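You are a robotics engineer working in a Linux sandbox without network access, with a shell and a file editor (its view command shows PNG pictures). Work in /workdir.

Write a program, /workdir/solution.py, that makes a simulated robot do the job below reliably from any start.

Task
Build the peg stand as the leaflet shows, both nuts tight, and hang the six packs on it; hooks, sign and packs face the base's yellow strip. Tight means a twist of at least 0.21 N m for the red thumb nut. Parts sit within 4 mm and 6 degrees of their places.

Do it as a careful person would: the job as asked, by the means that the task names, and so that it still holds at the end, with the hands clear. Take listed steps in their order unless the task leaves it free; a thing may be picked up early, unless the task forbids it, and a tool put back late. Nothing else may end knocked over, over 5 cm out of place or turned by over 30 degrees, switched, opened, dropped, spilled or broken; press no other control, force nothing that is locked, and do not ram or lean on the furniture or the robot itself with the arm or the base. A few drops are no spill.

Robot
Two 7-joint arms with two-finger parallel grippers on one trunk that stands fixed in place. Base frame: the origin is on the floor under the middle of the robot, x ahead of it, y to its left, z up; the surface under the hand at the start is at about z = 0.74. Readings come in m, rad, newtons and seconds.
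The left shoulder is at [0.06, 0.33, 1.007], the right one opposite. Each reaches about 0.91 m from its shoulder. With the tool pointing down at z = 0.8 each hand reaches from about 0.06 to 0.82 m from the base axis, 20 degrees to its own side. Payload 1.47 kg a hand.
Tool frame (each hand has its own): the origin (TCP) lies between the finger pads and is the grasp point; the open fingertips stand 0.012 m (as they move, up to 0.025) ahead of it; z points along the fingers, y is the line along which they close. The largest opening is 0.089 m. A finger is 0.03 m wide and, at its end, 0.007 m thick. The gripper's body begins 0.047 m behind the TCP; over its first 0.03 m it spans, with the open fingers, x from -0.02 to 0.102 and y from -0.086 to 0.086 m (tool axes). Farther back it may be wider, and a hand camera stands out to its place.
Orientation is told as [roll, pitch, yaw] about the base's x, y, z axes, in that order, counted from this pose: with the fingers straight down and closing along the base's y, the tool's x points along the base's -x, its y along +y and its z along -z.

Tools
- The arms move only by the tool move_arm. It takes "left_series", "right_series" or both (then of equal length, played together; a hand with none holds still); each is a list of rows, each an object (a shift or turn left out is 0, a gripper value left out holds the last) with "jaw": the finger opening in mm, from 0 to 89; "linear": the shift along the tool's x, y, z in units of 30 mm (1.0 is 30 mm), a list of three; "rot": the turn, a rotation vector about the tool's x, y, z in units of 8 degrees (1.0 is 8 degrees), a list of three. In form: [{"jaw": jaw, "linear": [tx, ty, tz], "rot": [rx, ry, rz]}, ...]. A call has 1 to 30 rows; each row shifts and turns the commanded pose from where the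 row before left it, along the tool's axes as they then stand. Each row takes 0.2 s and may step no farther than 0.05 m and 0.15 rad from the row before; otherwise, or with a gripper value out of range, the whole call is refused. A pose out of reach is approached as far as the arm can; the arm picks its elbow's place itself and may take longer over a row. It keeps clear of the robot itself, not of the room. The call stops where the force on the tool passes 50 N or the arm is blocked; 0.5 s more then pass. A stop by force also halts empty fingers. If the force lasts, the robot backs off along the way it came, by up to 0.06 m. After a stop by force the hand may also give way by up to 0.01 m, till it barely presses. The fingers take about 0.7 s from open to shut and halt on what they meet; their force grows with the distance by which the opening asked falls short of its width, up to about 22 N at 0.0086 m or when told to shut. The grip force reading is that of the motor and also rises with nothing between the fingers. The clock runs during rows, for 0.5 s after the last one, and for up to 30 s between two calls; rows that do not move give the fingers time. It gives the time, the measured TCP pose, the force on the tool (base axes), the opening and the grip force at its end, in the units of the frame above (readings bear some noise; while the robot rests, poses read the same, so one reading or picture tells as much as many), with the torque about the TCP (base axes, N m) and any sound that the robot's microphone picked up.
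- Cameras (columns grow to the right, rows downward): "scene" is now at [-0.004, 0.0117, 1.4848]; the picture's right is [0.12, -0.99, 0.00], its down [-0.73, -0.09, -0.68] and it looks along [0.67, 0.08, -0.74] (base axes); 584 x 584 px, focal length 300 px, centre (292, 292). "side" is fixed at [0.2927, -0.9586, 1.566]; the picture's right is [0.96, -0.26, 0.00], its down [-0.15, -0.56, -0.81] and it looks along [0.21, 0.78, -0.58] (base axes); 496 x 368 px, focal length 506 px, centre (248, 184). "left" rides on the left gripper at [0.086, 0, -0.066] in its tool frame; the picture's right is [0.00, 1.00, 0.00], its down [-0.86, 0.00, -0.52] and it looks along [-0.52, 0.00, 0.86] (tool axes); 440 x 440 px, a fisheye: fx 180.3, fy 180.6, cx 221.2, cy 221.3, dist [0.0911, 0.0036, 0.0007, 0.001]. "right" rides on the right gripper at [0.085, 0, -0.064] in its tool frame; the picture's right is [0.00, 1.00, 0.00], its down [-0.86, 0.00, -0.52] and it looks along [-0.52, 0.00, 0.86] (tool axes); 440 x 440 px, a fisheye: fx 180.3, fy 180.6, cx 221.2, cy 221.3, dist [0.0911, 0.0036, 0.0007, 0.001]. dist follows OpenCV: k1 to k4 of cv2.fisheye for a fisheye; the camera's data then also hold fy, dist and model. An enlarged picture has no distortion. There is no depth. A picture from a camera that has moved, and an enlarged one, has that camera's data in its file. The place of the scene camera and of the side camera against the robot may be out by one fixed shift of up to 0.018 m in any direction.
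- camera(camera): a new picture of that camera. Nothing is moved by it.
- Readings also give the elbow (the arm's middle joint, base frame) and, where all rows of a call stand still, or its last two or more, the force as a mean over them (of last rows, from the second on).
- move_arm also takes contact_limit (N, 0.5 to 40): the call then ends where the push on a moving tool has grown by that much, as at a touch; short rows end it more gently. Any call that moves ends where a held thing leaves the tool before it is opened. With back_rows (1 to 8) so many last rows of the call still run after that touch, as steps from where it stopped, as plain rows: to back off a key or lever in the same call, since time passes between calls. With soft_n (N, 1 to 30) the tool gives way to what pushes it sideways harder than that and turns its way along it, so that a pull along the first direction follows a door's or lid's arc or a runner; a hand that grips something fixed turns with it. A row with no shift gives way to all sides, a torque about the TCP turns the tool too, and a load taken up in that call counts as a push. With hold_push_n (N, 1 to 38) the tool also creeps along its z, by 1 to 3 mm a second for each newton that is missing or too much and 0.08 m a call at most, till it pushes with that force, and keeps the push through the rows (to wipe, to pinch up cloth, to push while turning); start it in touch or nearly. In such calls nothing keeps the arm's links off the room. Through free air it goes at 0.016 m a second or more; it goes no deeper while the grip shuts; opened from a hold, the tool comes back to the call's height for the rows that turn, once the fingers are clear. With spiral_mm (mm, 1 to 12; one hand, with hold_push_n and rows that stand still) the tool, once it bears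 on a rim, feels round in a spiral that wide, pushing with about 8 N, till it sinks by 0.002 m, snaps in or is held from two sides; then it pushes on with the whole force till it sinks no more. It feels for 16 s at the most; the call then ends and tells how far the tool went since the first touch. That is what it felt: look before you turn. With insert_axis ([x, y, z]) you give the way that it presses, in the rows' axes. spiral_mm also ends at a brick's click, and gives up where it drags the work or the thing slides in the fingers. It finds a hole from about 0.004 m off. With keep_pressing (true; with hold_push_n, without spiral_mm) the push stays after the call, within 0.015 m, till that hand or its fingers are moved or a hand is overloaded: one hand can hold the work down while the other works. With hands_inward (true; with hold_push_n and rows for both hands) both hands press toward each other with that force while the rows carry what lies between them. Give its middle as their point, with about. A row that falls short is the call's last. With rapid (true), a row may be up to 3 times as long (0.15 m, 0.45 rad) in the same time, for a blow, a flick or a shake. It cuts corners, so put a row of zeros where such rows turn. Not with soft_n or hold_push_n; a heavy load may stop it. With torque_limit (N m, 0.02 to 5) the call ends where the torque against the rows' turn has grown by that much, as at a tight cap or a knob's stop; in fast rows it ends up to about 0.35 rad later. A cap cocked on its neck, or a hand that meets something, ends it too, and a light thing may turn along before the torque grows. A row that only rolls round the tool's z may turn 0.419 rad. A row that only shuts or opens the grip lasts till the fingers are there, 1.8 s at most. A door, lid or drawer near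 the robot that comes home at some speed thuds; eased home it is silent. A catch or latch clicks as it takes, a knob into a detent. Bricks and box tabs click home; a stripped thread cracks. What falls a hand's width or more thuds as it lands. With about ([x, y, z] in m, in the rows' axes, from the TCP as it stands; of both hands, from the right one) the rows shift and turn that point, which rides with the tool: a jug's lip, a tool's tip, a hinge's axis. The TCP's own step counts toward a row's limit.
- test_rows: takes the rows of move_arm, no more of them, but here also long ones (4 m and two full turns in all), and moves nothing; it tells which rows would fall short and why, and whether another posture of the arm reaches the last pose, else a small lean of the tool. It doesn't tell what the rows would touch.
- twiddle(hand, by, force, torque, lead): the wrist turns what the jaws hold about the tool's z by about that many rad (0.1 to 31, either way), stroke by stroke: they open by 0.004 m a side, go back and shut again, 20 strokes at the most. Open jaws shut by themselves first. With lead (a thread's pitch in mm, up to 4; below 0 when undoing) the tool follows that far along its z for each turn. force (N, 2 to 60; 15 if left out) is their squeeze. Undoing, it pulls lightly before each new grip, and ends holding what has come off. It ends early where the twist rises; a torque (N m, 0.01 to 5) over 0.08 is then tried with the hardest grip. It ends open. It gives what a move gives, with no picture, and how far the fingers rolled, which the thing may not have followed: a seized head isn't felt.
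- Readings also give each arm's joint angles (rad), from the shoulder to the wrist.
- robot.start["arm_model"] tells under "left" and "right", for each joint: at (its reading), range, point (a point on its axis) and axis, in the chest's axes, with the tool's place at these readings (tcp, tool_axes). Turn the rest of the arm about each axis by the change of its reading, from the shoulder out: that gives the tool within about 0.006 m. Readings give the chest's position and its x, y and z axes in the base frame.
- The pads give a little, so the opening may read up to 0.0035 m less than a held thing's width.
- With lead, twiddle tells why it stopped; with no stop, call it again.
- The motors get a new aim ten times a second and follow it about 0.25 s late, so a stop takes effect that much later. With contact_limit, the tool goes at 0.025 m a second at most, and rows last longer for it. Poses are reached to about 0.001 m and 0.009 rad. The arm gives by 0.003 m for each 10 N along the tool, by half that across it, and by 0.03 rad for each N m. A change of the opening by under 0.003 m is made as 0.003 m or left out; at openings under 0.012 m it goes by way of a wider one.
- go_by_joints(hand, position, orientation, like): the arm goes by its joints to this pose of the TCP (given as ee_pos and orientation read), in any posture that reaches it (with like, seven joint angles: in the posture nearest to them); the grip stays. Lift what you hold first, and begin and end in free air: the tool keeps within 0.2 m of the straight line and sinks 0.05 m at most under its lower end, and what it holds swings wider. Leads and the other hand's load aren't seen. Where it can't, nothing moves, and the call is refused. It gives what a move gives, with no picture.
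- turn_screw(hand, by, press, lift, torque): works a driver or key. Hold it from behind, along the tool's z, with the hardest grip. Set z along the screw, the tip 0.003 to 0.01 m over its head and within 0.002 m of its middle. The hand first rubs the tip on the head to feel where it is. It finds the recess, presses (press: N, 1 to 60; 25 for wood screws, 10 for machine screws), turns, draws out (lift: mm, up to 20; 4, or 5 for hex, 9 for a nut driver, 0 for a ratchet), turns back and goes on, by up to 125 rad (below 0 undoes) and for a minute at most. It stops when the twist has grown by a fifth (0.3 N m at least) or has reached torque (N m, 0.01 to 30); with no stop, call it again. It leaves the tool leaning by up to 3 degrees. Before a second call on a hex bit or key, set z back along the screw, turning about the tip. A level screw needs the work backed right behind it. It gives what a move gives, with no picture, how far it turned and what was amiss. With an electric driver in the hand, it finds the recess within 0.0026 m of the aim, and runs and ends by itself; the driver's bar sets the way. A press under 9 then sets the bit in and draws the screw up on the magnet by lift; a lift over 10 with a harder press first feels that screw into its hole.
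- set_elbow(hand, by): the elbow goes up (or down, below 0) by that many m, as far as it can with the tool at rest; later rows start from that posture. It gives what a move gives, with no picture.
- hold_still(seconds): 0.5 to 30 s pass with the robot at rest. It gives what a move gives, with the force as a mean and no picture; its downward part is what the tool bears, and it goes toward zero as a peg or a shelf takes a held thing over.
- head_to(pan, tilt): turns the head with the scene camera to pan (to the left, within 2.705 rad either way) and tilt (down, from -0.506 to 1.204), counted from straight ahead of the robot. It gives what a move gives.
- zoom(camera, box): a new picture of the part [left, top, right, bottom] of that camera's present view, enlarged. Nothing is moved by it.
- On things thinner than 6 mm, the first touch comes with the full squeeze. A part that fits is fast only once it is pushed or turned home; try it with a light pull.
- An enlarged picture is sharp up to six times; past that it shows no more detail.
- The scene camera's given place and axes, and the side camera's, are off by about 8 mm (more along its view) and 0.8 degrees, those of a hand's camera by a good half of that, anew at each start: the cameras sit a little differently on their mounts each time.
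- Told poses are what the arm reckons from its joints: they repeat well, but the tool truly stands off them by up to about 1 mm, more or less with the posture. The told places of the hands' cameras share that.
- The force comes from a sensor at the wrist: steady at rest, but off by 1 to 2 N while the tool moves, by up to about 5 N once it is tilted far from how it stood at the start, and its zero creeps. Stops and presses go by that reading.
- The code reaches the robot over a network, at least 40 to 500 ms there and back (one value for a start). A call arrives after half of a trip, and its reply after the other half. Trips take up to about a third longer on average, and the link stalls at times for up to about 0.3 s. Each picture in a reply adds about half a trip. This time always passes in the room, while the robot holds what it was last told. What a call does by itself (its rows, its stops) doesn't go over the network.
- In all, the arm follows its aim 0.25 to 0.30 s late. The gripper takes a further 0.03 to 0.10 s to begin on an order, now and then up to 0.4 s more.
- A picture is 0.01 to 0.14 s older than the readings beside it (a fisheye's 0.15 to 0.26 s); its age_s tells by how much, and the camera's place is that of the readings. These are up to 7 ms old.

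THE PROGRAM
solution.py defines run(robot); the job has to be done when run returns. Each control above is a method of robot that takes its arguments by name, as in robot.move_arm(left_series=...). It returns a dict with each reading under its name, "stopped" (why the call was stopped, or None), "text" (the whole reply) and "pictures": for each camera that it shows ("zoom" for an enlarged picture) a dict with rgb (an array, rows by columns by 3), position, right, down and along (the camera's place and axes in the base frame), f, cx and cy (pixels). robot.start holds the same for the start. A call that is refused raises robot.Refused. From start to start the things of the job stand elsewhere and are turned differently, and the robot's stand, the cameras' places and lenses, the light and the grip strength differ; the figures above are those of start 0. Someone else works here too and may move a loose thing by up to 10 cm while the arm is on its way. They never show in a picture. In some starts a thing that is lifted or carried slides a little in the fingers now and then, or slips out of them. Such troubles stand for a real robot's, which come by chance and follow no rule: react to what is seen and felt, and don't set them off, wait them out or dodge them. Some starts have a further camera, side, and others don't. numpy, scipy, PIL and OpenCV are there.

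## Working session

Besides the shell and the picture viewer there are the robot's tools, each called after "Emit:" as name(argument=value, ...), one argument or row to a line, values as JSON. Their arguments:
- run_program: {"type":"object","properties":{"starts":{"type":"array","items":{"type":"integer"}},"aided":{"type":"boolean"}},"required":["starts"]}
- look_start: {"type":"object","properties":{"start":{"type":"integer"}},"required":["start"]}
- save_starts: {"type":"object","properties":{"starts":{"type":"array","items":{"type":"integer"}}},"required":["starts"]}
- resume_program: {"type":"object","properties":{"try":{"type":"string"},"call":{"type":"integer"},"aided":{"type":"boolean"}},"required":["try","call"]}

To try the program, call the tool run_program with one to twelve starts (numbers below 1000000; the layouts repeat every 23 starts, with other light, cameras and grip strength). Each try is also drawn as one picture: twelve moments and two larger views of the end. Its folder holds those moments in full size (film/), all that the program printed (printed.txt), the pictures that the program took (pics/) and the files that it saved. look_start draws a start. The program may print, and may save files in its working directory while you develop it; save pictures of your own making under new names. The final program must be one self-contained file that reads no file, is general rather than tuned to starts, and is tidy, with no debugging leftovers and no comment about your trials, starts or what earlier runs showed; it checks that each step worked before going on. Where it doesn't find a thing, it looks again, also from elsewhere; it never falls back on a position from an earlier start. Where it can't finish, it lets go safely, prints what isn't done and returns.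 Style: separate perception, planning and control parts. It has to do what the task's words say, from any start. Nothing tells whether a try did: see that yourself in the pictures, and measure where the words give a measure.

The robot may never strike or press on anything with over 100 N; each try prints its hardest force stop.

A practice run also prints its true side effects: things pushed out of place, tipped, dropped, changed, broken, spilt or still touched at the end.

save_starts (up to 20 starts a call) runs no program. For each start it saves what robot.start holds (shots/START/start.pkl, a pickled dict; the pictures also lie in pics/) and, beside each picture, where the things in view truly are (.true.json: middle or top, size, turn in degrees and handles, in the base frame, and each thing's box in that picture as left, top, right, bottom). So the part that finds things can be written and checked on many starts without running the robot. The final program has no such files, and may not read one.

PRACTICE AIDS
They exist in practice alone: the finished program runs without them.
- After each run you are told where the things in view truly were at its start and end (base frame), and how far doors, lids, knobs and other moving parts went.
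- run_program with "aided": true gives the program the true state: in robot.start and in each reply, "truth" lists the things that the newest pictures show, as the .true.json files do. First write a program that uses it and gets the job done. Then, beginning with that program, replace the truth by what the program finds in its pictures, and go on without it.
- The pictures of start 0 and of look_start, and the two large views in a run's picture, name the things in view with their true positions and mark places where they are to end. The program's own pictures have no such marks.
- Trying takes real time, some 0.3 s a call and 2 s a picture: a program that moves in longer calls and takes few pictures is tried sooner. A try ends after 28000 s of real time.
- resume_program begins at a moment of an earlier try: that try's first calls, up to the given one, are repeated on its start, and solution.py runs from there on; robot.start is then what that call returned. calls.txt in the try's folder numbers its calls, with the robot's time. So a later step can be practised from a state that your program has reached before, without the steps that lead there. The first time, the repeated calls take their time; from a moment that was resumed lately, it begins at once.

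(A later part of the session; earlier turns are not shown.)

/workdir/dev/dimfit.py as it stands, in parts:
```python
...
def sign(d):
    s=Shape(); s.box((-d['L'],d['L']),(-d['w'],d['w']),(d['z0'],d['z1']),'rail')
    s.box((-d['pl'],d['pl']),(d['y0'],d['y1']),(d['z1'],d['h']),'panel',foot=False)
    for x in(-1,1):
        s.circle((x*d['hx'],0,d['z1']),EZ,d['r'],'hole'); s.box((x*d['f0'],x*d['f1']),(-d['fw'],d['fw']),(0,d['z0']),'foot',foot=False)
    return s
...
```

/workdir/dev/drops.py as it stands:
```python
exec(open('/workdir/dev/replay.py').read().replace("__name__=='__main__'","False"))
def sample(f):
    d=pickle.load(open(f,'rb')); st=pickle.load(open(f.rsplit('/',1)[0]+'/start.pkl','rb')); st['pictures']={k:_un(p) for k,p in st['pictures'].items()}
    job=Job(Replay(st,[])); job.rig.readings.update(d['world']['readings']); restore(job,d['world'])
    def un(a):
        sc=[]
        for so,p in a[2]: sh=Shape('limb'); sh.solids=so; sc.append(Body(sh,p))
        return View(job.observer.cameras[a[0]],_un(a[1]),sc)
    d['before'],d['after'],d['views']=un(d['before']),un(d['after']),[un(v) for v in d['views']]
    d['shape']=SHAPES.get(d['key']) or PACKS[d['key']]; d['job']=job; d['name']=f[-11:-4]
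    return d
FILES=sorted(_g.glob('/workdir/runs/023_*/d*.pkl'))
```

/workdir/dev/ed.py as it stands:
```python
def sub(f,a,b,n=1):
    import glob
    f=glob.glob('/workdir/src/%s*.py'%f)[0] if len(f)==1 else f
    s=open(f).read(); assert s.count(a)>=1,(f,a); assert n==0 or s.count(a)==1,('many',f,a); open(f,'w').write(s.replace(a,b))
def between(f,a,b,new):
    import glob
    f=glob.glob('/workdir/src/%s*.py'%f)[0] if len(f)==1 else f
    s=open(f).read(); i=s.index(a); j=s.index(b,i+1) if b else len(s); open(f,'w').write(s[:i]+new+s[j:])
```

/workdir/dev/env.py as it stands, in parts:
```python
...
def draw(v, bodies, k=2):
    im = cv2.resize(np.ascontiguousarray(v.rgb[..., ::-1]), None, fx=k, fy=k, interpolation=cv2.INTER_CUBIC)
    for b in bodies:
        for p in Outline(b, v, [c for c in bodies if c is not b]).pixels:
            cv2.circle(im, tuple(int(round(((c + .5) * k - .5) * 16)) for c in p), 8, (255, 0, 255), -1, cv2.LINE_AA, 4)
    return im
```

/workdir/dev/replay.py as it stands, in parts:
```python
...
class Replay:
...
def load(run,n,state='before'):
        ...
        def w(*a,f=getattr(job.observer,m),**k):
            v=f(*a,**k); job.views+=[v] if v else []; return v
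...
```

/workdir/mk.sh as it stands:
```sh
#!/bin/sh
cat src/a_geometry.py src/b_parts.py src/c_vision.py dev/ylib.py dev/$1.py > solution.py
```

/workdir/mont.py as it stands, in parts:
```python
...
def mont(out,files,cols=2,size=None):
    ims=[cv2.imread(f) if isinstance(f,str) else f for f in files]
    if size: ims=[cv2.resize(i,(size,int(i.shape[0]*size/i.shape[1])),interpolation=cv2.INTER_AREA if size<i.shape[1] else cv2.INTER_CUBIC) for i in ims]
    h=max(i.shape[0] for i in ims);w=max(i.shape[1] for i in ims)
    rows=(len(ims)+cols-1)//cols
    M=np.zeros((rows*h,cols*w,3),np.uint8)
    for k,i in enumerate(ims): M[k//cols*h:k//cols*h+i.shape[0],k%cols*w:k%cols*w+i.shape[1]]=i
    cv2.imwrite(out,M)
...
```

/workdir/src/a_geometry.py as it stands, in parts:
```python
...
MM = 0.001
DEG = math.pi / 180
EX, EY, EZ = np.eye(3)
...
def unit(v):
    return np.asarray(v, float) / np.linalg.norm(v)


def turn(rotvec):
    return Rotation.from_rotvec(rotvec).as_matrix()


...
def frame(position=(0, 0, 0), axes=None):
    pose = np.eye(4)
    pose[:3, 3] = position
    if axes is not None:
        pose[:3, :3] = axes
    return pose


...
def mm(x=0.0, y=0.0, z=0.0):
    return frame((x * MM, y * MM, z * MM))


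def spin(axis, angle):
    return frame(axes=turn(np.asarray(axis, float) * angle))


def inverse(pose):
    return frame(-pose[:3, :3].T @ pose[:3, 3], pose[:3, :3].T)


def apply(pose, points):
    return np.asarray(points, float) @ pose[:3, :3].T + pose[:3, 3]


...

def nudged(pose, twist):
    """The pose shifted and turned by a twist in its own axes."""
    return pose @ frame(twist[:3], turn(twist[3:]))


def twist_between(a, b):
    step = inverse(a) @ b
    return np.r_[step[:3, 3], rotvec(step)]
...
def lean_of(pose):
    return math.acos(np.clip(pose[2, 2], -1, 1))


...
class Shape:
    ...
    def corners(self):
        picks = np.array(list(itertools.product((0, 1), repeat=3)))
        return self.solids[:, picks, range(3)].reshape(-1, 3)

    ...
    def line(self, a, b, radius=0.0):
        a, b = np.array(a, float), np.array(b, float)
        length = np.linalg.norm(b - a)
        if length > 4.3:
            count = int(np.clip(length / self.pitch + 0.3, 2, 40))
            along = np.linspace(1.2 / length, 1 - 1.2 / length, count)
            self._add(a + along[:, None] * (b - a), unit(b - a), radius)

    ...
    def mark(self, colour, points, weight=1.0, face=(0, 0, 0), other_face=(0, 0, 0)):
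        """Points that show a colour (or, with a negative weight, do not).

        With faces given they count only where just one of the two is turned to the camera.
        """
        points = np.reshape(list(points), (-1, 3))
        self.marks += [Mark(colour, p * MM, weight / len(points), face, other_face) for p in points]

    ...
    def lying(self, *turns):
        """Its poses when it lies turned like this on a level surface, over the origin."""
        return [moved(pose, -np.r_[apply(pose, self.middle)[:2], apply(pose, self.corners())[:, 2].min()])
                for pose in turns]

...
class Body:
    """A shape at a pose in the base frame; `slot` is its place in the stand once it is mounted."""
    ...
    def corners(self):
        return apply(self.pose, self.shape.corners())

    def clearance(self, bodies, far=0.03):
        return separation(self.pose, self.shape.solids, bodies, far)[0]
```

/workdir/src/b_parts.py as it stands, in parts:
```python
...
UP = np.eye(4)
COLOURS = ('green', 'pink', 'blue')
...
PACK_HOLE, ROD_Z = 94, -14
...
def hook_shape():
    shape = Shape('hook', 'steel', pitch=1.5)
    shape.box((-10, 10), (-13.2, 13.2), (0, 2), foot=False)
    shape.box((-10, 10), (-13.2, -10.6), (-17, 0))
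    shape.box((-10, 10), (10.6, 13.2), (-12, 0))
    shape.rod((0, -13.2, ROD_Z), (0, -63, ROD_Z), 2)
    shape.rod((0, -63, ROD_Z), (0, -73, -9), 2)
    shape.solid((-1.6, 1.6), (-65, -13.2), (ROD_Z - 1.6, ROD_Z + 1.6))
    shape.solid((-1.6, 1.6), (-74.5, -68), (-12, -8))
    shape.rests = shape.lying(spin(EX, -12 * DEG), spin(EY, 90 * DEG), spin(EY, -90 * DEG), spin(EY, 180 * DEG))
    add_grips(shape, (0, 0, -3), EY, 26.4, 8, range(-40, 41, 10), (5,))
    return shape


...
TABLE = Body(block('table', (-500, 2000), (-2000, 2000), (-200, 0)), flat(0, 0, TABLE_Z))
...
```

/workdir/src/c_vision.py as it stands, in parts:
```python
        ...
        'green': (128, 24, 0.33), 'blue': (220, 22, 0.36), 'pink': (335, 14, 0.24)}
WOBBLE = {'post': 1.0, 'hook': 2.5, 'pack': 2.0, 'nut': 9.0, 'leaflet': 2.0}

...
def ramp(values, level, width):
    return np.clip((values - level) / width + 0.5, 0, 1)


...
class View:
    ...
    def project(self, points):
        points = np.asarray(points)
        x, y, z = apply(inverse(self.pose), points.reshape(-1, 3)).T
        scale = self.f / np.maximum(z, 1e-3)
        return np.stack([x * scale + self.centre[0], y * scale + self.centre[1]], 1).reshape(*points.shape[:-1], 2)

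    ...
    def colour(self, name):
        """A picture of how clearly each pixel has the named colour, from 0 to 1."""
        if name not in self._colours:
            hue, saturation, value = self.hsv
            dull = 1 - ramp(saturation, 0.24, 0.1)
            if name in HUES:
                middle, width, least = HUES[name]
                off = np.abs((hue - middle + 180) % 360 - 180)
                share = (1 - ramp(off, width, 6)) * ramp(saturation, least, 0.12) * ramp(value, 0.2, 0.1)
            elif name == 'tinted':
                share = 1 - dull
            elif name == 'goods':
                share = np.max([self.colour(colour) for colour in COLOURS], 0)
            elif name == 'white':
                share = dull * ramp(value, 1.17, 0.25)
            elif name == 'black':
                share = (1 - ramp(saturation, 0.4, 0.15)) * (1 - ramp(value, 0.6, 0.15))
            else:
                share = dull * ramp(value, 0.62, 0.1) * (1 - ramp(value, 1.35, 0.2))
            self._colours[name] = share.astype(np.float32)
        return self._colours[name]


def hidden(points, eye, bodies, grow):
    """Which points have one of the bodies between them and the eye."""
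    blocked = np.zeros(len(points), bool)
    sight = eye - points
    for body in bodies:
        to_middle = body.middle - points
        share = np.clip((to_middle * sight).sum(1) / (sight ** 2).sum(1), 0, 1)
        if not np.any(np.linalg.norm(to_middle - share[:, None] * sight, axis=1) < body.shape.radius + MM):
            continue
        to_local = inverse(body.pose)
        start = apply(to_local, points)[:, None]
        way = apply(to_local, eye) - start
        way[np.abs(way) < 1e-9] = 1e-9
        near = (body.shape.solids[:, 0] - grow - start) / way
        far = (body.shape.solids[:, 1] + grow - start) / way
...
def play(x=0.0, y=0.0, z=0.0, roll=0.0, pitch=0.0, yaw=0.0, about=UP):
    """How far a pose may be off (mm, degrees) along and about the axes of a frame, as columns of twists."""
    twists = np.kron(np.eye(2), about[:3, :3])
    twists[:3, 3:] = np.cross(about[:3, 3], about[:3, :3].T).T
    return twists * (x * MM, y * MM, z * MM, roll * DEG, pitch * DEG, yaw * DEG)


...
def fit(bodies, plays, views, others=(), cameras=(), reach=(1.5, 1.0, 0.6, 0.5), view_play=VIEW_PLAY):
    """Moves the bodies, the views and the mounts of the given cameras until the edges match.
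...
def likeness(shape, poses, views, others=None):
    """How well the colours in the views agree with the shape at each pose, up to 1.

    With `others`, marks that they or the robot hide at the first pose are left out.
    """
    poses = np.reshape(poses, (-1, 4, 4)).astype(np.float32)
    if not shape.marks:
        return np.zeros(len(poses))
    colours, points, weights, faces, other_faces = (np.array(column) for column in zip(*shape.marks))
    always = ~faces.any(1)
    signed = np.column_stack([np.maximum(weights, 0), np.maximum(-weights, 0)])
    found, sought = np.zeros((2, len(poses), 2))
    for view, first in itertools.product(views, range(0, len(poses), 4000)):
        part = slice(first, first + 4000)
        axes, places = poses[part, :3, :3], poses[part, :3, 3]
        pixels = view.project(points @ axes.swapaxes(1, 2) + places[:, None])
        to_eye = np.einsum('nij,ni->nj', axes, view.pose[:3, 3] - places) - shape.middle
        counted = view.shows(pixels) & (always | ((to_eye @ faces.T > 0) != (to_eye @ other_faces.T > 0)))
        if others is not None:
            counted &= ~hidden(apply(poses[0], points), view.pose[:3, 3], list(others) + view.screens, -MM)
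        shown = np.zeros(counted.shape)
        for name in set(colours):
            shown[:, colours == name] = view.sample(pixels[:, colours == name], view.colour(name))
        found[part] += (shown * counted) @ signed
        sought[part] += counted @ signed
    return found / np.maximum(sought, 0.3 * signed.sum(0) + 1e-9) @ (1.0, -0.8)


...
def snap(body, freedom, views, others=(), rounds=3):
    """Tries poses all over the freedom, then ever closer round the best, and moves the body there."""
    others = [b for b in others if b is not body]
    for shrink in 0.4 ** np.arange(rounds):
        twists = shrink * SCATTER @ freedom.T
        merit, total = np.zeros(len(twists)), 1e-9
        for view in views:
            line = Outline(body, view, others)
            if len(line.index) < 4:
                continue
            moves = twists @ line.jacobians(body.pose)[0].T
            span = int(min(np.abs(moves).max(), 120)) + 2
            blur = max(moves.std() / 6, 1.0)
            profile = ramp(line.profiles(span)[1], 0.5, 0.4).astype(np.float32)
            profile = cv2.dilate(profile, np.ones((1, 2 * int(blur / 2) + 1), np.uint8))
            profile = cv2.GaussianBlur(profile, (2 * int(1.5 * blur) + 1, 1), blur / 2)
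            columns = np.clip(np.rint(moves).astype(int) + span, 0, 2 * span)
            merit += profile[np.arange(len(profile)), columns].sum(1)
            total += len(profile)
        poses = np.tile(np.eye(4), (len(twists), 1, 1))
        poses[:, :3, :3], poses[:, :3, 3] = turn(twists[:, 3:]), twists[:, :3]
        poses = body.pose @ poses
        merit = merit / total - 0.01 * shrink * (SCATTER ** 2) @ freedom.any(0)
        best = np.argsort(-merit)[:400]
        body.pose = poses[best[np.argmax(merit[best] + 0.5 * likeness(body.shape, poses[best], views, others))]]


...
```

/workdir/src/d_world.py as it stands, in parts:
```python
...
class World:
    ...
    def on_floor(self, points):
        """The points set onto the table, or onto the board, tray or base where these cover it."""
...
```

View /tmp/a.png

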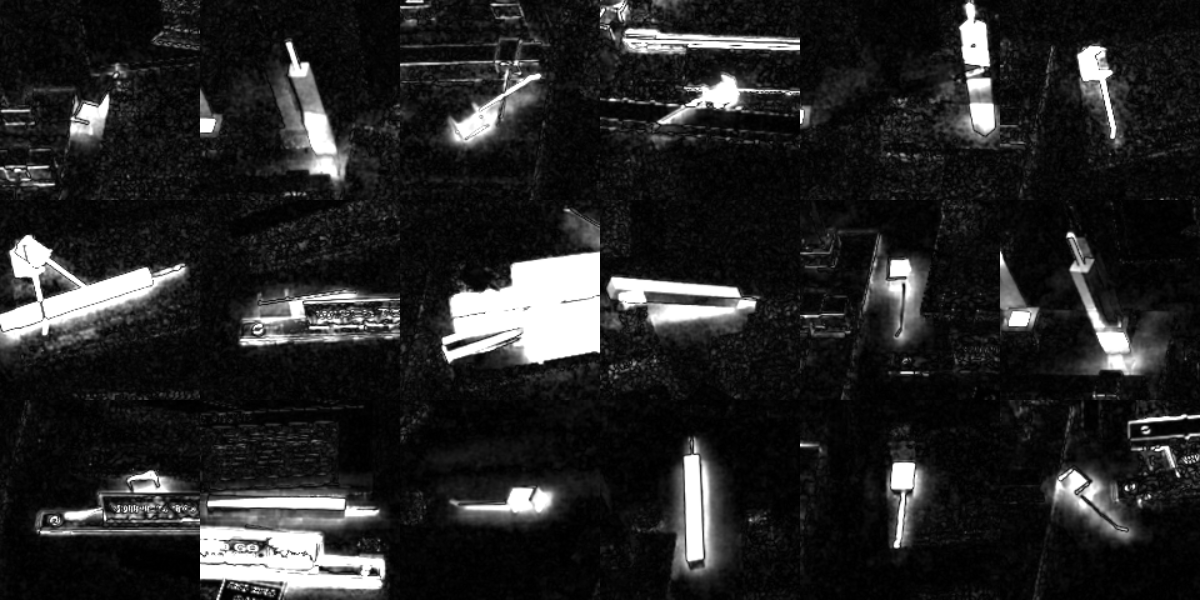

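```bash
cd /workdir && python3 - <<'E'
exec(open('dev/ed.py').read())
sub('a','''def nudged(pose, twist):
    """The pose shifted and turned by a twist in its own axes."""
    return pose @ frame(twist[:3], turn(twist[3:]))
''','''def nudged(pose, twist):
    """The pose shifted and turned by a twist in its own axes; or many poses, by as many twists."""
    steps = np.zeros((*twist.shape[:-1], 4, 4))
    steps[..., :3, :3] = turn(twist[..., 3:].reshape(-1, 3)).reshape(steps[..., :3, :3].shape)
    steps[..., :3, 3], steps[..., 3, 3] = twist[..., :3], 1
    return pose @ steps
''')
sub('c','''        poses = np.tile(np.eye(4), (len(twists), 1, 1))
        poses[:, :3, :3], poses[:, :3, 3] = turn(twists[:, 3:]), twists[:, :3]
        poses = body.pose @ poses
''','''        poses = nudged(body.pose, twists)
''')
sub('c','''            elif name == 'black':''','''            elif name == 'steel':
                share = dull * ramp(value, 0.45, 0.15)
            elif name == 'black':''')
sub('c','''        return self._colours[name]

''','''        return self._colours[name]

    @functools.cached_property
    def edge_distances(self):
        """For each of the edge directions, how far each pixel lies from an edge that runs that way."""
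        shade = cv2.GaussianBlur(400 * np.log(self.smooth + 40), (0, 0), 0.8)
        across, down = (cv2.Sobel(shade, cv2.CV_32F, *order) for order in ((1, 0), (0, 1)))
        edges = cv2.Canny(across.astype(np.int16), down.astype(np.int16), 35, 70, L2gradient=True) > 0
        angle = np.angle(((across + 1j * down) ** 2).sum(2)) / (2 * math.pi) * DIRECTIONS
        return [cv2.distanceTransform(np.uint8(~edges | (np.cos((angle - k) * 2 * math.pi / DIRECTIONS) < 0.75)),
                                      cv2.DIST_L2, 3) for k in range(DIRECTIONS)]

    def changes(self, earlier):
        """How clearly each pixel differs from an earlier view of the same part of the scene, from 0 to 1."""
        return ramp(np.abs(np.log((self.smooth + 12) / (earlier.smooth + 12))).max(2), 0.17, 0.14)

''')
sub('c',"WOBBLE = {","DIRECTIONS = 8\nWOBBLE = {")
s=open('src/c_vision.py').read()
s+='''

def free_play(shape, shift):
    """Play in all six ways that moves the shape's ends by about so many mm."""
    extent = np.ptp(shape.corners(), axis=0)
    angles = np.minimum(2.5 * shift * MM / np.sqrt((extent ** 2).sum() - extent ** 2) / DEG, 20)
    return play(shift, shift, shift, *angles, frame(shape.middle))


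class Stencil:
    """Compares very many poses of a shape at once with the edges in some views."""

    def __init__(self, shape, views, point, random):
        picks = random.permutation(len(shape.points))[:80]
        self.shape, self.views, self.point = shape, views, point
        self.points, self.tangents = shape.points[picks], shape.tangents[picks]
        self.radii = shape.radii[picks]
        self.sides = Rotation.random(150, random_state=random).apply(EZ)
        starts = self.points + 0.1 * MM * self.tangents
        self.in_sight = np.array([(self.radii != 0) | ~hidden(starts, side, [Body(shape, UP)], -0.2 * MM)
                                  for side in self.sides])

    def match(self, poses, blur, count=None):
        """For each pose, how much nearer than by chance its edges lie to edges in the views, up to 1."""
        points, tangents = self.points[:count], self.tangents[:count]
        found, sought = np.zeros((2, len(poses)))
        for view in self.views:
            spread = max(blur * view.f / np.linalg.norm(view.pose[:3, 3] - self.point), 1.0)
            maps = [np.exp(-(distance / spread) ** 2) for distance in view.edge_distances]
            maps = np.array([near - 0.6 * cv2.blur(near, (int(6 * spread) + 9,) * 2) for near in maps])
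            for first in range(0, len(poses), 3000):
                part = slice(first, first + 3000)
                seen = (inverse(view.pose) @ poses[part]).astype(np.float32)
                x, y, z = (seen[:, :3, :3] @ points.T.astype(np.float32) + seen[:, :3, 3:]).swapaxes(0, 1)
                dx, dy, dz = (seen[:, :3, :3] @ tangents.T.astype(np.float32)).swapaxes(0, 1)
                du, dv = dx - x / z * dz, dy - y / z * dz
                length = np.hypot(du, dv) + 1e-6
                u = (x - dv / length * self.radii[:count]) / z * view.f + view.centre[0]
                v = (y + du / length * self.radii[:count]) / z * view.f + view.centre[1]
                way = np.rint(np.arctan2(du, -dv) * (DIRECTIONS / math.pi)).astype(int) % DIRECTIONS
                side = (-np.einsum('nij,ni->nj', seen[:, :3, :3], seen[:, :3, 3]) @ self.sides.T).argmax(1)
                weight = self.in_sight[side, :count] * np.minimum(length, 1)
                pixels = (np.clip(c + 0.5, 0, size - 1).astype(int) for c, size in zip((v, u), view.size[::-1]))
                found[part] += (maps[(way, *pixels)] * weight).sum(1)
                sought[part] += weight.sum(1)
        return found / (sought + 1e-9)


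def any_pose(shape, views, point, others, novelty, seed):
    """Finds a thing that lies anyhow near a point: random poses climb toward the best match.

    `novelty` rates points by how much the picture has changed there. Gives the body and its merit.
    """
    random = np.random.default_rng(seed)
    stencil = Stencil(shape, views, point, random)
    inner = np.array([mark.point for mark in shape.marks if mark.weight > 0])
    inner = inner[random.permutation(len(inner))[:16]]

    def merit(poses, blur):
        fresh = novelty(inner @ poses[:, :3, :3].swapaxes(1, 2) + poses[:, None, :3, 3]).mean(1)
        return 2 * stencil.match(poses, blur) + 0.5 * likeness(shape, poses, views) + 0.3 * fresh

    count, size = 250000, shape.radius / MM
    axes = Rotation.random(count, random_state=random).as_matrix()
    half_height = np.abs(axes[:, 2]) @ np.ptp(shape.corners(), axis=0) / 2
    axes, half_height = (column[random.random(count) < 0.15 + (half_height.min() / half_height) ** 0.5]
                         for column in (axes, half_height))
    count = len(axes)
    sight = unit(views[0].pose[:3, 3] - point)
    heights = 0.8 * half_height + random.uniform(-0.015, 0.025, count)
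    middles = point + heights[:, None] * sight / sight[2] + random.normal(size=(count, 3)) * (1, 1, 0) * (4 + size / 5) * MM
    poses = np.tile(np.eye(4), (count, 1, 1))
    poses[:, :3, :3], poses[:, :3, 3] = axes, middles - axes @ shape.middle
    poses = poses[np.argsort(-merit(poses, (2 + size / 14) * MM))]
    for keep, brood, shift in zip((2500, 1000, 300, 100, 40), (20, 30, 60, 100, 150), np.geomspace(2 + size / 16, 0.8, 5)):
        twists = random.normal(size=(keep, brood, 6)) * random.random((keep, brood, 1)) @ free_play(shape, 1.3 * shift).T
        twists[:, 0] = 0
        young = nudged(poses[:keep, None], twists)
        merits = merit(young.reshape(-1, 4, 4), shift * MM).reshape(keep, brood)
        poses = young[np.arange(keep), merits.argmax(1)][np.argsort(-merits.max(1))]
    found = []
    for pose in poses:
        if len(found) < 8 and all(np.abs(apply(pose, inner) - apply(body.pose, inner)).max() > 3 * MM for body, _ in found):
            body = Body(shape, pose)
            support = fit([body], [free_play(shape, 1.5)], views, others, view_play=play())[0]
            sunk = max(0.0, -body.clearance(others + [TABLE]) - 2 * MM)
            found.append((body, (2 * support + likeness(shape, body.pose, views, others)[0]) / 3 - 20 * sunk))
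    return max(found, key=lambda pair: pair[1])
'''
open('src/c_vision.py','w').write(s)
sub('b','''    shape.rests = shape.lying(spin(EX, -12 * DEG)''','''    shape.mark('steel', itertools.product((-6, 6), (-12, 12), (-9, 0)))
    shape.mark('steel', [(0, y, ROD_Z) for y in range(-60, -15, 6)])
    shape.rests = shape.lying(spin(EX, -12 * DEG)''')
sub('d','''        if not shape.marks:
            return []
''','''        if shape.colour == 'steel':
            return []
''')
sub('c','''    if not shape.marks:
        return np.zeros(len(poses))
''','')
E
cat > dev/t6.py <<'E'
# free pose search on drop samples: t6.py kind ...
exec(open('/workdir/dev/drops.py').read())
ims=[]
for f in FILES:
    d=pickle.load(open(f,'rb')); kind='pack' if d['key'] in COLOURS else d['key']
    if kind not in sys.argv[1:] and f[-11:-4] not in sys.argv[1:]: continue
    d=sample(f); w=d['job'].world; ch=d['after'].changes(d['before']); t0=time.time()
    c=d['point']; eye=d['after'].pose[:3,3]; fl=w.on_floor([c])[0,2]; p=c+(c-eye)*(c[2]-fl)/(eye[2]-c[2])
    b,m=any_pose(d['shape'],d['views'],p,w.bodies,lambda q:d['after'].sample(d['after'].project(q),ch),0)
    t=min(d['truth'],key=lambda t:np.linalg.norm(b.middle-t['centre']))
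    print(d['name'],d['key'],'m%.2f'%m,'e',((b.middle-t['centre'])*1000).round(0),'lean %.0f/%s'%(lean_of(b.pose)/DEG,t['tilt']),len(d['views']),'%.0fs'%(time.time()-t0))
    v=d['views'][1 if len(d['views'])>1 else 0]; ims.append(draw(v,[b],260/v.size[1]))
mont('/tmp/a.png',ims,5)
E
OMP_NUM_THREADS=1 python3 dev/t6.py hook
```

```text
Traceback (most recent call last):
  File "/workdir/dev/t6.py", line 9, in <module>
    b,m=any_pose(d['shape'],d['views'],p,w.bodies,lambda q:d['after'].sample(d['after'].project(q),ch),0)
        ~~~~~~~~^^^^^^^^^^^^^^^^^^^^^^^^^^^^^^^^^^^^^^^^^^^^^^^^^^^^^^^^^^^^^^^^^^^^^^^^^^^^^^^^^^^^^^^^^
  File "/workdir/src/c_vision.py", line 441, in any_pose
    heights = 0.8 * half_height + random.uniform(-0.015, 0.025, count)
              ~~~~~~~~~~~~~~~~~~^~~~~~~~~~~~~~~~~~~~~~~~~~~~~~~~~~~~~~
ValueError: operands could not be broadcast together with shapes (182017,) (181851,) 
```

```bash
cd /workdir && python3 - <<'E'
exec(open('dev/ed.py').read())
sub('c','''    axes, half_height = (column[random.random(count) < 0.15 + (half_height.min() / half_height) ** 0.5]
                         for column in (axes, half_height))
    count = len(axes)
''','''    likely = random.random(count) < 0.1 + half_height.min() / half_height
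    axes, half_height, count = axes[likely], half_height[likely], likely.sum()
''')
E
OMP_NUM_THREADS=1 python3 dev/t6.py hook
```

```text
234/d00 hook m0.67 e [ 0.  1. -1.] lean 84/90 4 4s
234/d03 hook m0.62 e [ 1. -1.  0.] lean 171/172 4 4s
234/d08 hook m0.76 e [-0. -1.  1.] lean 58/60 4 4s
239/d00 hook m0.68 e [ 1.  0. -0.] lean 49/49 4 4s
239/d03 hook m0.75 e [ 1. -0.  0.] lean 66/63 4 4s
239/d08 hook m0.63 e [ 2.  0. -0.] lean 40/41 4 4s
244/d00 hook m0.73 e [ 1.  1. -0.] lean 90/90 4 4s
244/d03 hook m0.71 e [ 1.  1. -1.] lean 89/90 4 4s
248/d00 hook m0.69 e [ 1. -0. -1.] lean 89/90 4 4s
248/d03 hook m0.81 e [ 0. -0.  1.] lean 2/0 4 4s
248/d08 hook m0.63 e [-2. -0.  4.] lean 3/90 4 4s
251/d00 hook m0.67 e [-1.  0.  0.] lean 85/90 4 3s
251/d03 hook m0.67 e [-28.   5.   2.] lean 79/179 4 3s
251/d08 hook m0.66 e [ 0. -0. -3.] lean 86/90 4 3s
```

```bash
cd /workdir && cp /tmp/a.png /tmp/hooks.png; OMP_NUM_THREADS=1 python3 dev/t6.py post nut bar sign pack
```

```text
234/d01 post m0.51 e [ 0. -0.  1.] lean 0/0 4 4s
234/d02 green m0.66 e [-0. -0.  1.] lean 100/99 4 5s
234/d05 bar m0.69 e [ 0. -1.  0.] lean 3/2 4 4s
234/d06 pink m0.62 e [ 2. -1.  1.] lean 78/78 4 6s
234/d07 sign m0.69 e [-0. -0.  2.] lean 99/101 4 6s
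234/d09 post m0.64 e [-0. -1.  1.] lean 88/88 4 5s
234/d10 blue m0.58 e [ 1. -1.  2.] lean 91/90 4 6s
234/d11 green m0.72 e [ 1. -1.  1.] lean 90/90 4 5s
239/d01 post m0.84 e [1. 0. 0.] lean 90/90 4 5s
239/d02 green m0.68 e [1. 0. 2.] lean 90/90 4 6s
239/d04 nut m0.79 e [ 1. -0.  1.] lean 3/0 4 5s
239/d05 bar m0.75 e [ 1. -0.  0.] lean 1/0 4 5s
239/d06 pink m0.69 e [0. 1. 1.] lean 80/80 4 5s
239/d07 sign m0.79 e [ 1.  0. -0.] lean 5/4 4 5s
239/d09 post m0.84 e [0. 1. 1.] lean 110/110 4 4s
239/d10 blue m0.82 e [1. 1. 1.] lean 74/74 4 5s
239/d11 green m0.74 e [-0.  1.  1.] lean 114/113 4 6s
244/d01 post m0.71 e [-0. -1.  1.] lean 0/0 4 5s
244/d02 green m0.62 e [ 0. -0.  1.] lean 91/90 4 6s
244/d04 nut m0.70 e [-0.  0.  1.] lean 177/180 4 5s
244/d05 bar m0.78 e [ 1. -1.  0.] lean 34/145 4 5s
244/d06 pink m0.81 e [ 1. -0. -1.] lean 90/90 4 6s
244/d07 sign m0.77 e [ 1. -0. -0.] lean 0/0 4 6s
244/d09 post m0.74 e [-1. -0.  1.] lean 90/90 4 4s
244/d10 blue m0.69 e [-0.  0.  0.] lean 89/90 4 6s
244/d11 green m0.77 e [ 0. -0.  1.] lean 51/50 4 5s
248/d01 post m0.74 e [-0.  0.  1.] lean 90/90 4 4s
248/d02 green m0.72 e [0. 1. 0.] lean 90/90 4 6s
248/d04 nut m0.67 e [ 0. -1.  2.] lean 90/90 4 5s
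248/d05 bar m0.69 e [-1. -1.  2.] lean 5/4 4 5s
248/d06 pink m0.80 e [-0. -1.  2.] lean 45/45 4 6s
248/d07 sign m0.64 e [ 0. -0.  1.] lean 5/5 4 6s
248/d09 post m0.74 e [ 0. -0.  1.] lean 90/90 4 5s
248/d10 blue m0.69 e [-1.  0.  2.] lean 51/51 4 6s
248/d11 green m0.78 e [-0. -1.  1.] lean 0/0 4 6s
251/d01 post m0.54 e [-0.  0.  1.] lean 0/0 4 5s
251/d02 green m0.82 e [-0. -1.  1.] lean 0/0 4 6s
251/d04 nut m0.87 e [0. 0. 1.] lean 1/0 4 6s
251/d06 pink m0.76 e [ 0. -1.  1.] lean 1/0 4 6s
251/d07 sign m0.81 e [ 0. -1.  0.] lean 93/93 4 7s
251/d09 post m0.81 e [ 0. -1.  2.] lean 90/90 4 5s
251/d10 blue m0.77 e [ 1. -2.  1.] lean 90/90 4 6s
251/d11 green m0.73 e [-0.  0.  1.] lean 0/0 4 5s
```

View /tmp/hooks.png

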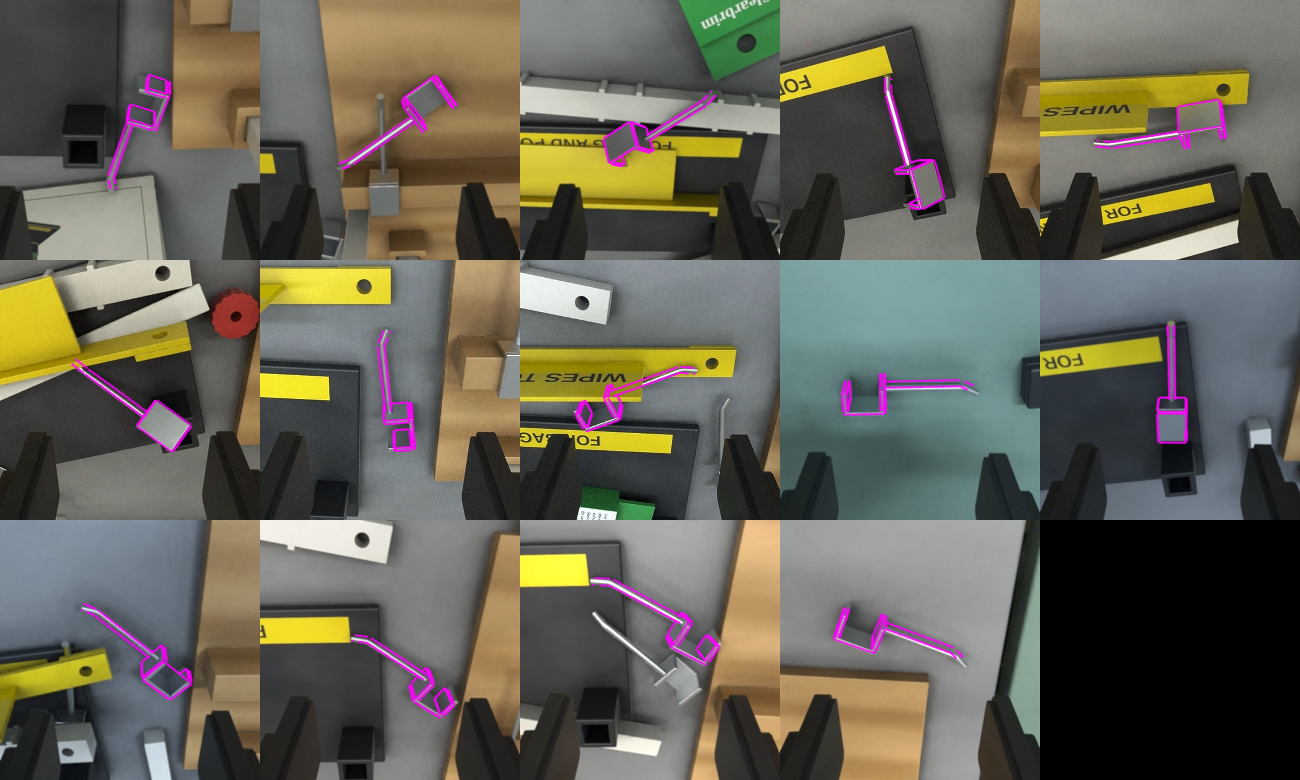

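```bash
cd /workdir && cat > /tmp/h.py <<'E'
exec(open('/workdir/dev/drops.py').read())
ims=[]
for n in ('248/d00','251/d08'):
    d=sample(f'/workdir/runs/023_start{n}.pkl'); w=d['job'].world; ch=d['after'].changes(d['before'])
    c=d['point']; eye=d['after'].pose[:3,3]; fl=w.on_floor([c])[0,2]; p=c+(c-eye)*(c[2]-fl)/(eye[2]-c[2])
    b,m=any_pose(d['shape'],d['views'],p,w.bodies,lambda q:d['after'].sample(d['after'].project(q),ch),0)
    t=d['truth'][0]; print(t)
    # level pose, lying on its side
    for v in d['views'][1:3]:
        P=b.pose; up=P[:3,0]*np.sign(P[2,0]); 
        ys,zs=np.meshgrid(np.arange(-85,20,.16),np.arange(12,-28,-.16))
        for x in (0,10):
            L=np.stack([np.full(ys.shape,x*np.sign(P[2,0])),ys,zs],-1)*MM
            im=np.clip(v.sample(v.project(apply(P,L.reshape(-1,3)).reshape(L.shape)))*1.4,0,255).astype(np.uint8)[...,::-1].copy()
            for y in range(-80,20,10): cv2.line(im,(int((y+85)/.16),0),(int((y+85)/.16),250),(0,255,255) if y else (0,0,255),1)
            for z in range(-20,12,10): cv2.line(im,(0,int((12-z)/.16)),(700,int((12-z)/.16)),(0,255,255) if z else (0,0,255),1)
            if x==0 or v is d['views'][1]: ims.append(im)
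mont('/tmp/a.png',ims,2)
E
python3 /tmp/h.py
```

```text
{'name': 'peg hook', 'centre': [0.574, 0.622, 0.75], 'size': [0.02, 0.087, 0.019], 'yaw': 106.0, 'tilt': 90, 'foot_top_z': [0.74, 0.76]}
{'name': 'peg hook', 'centre': [0.486, 0.413, 0.75], 'size': [0.02, 0.087, 0.019], 'yaw': 82.0, 'tilt': 90, 'foot_top_z': [0.74, 0.76]}
```

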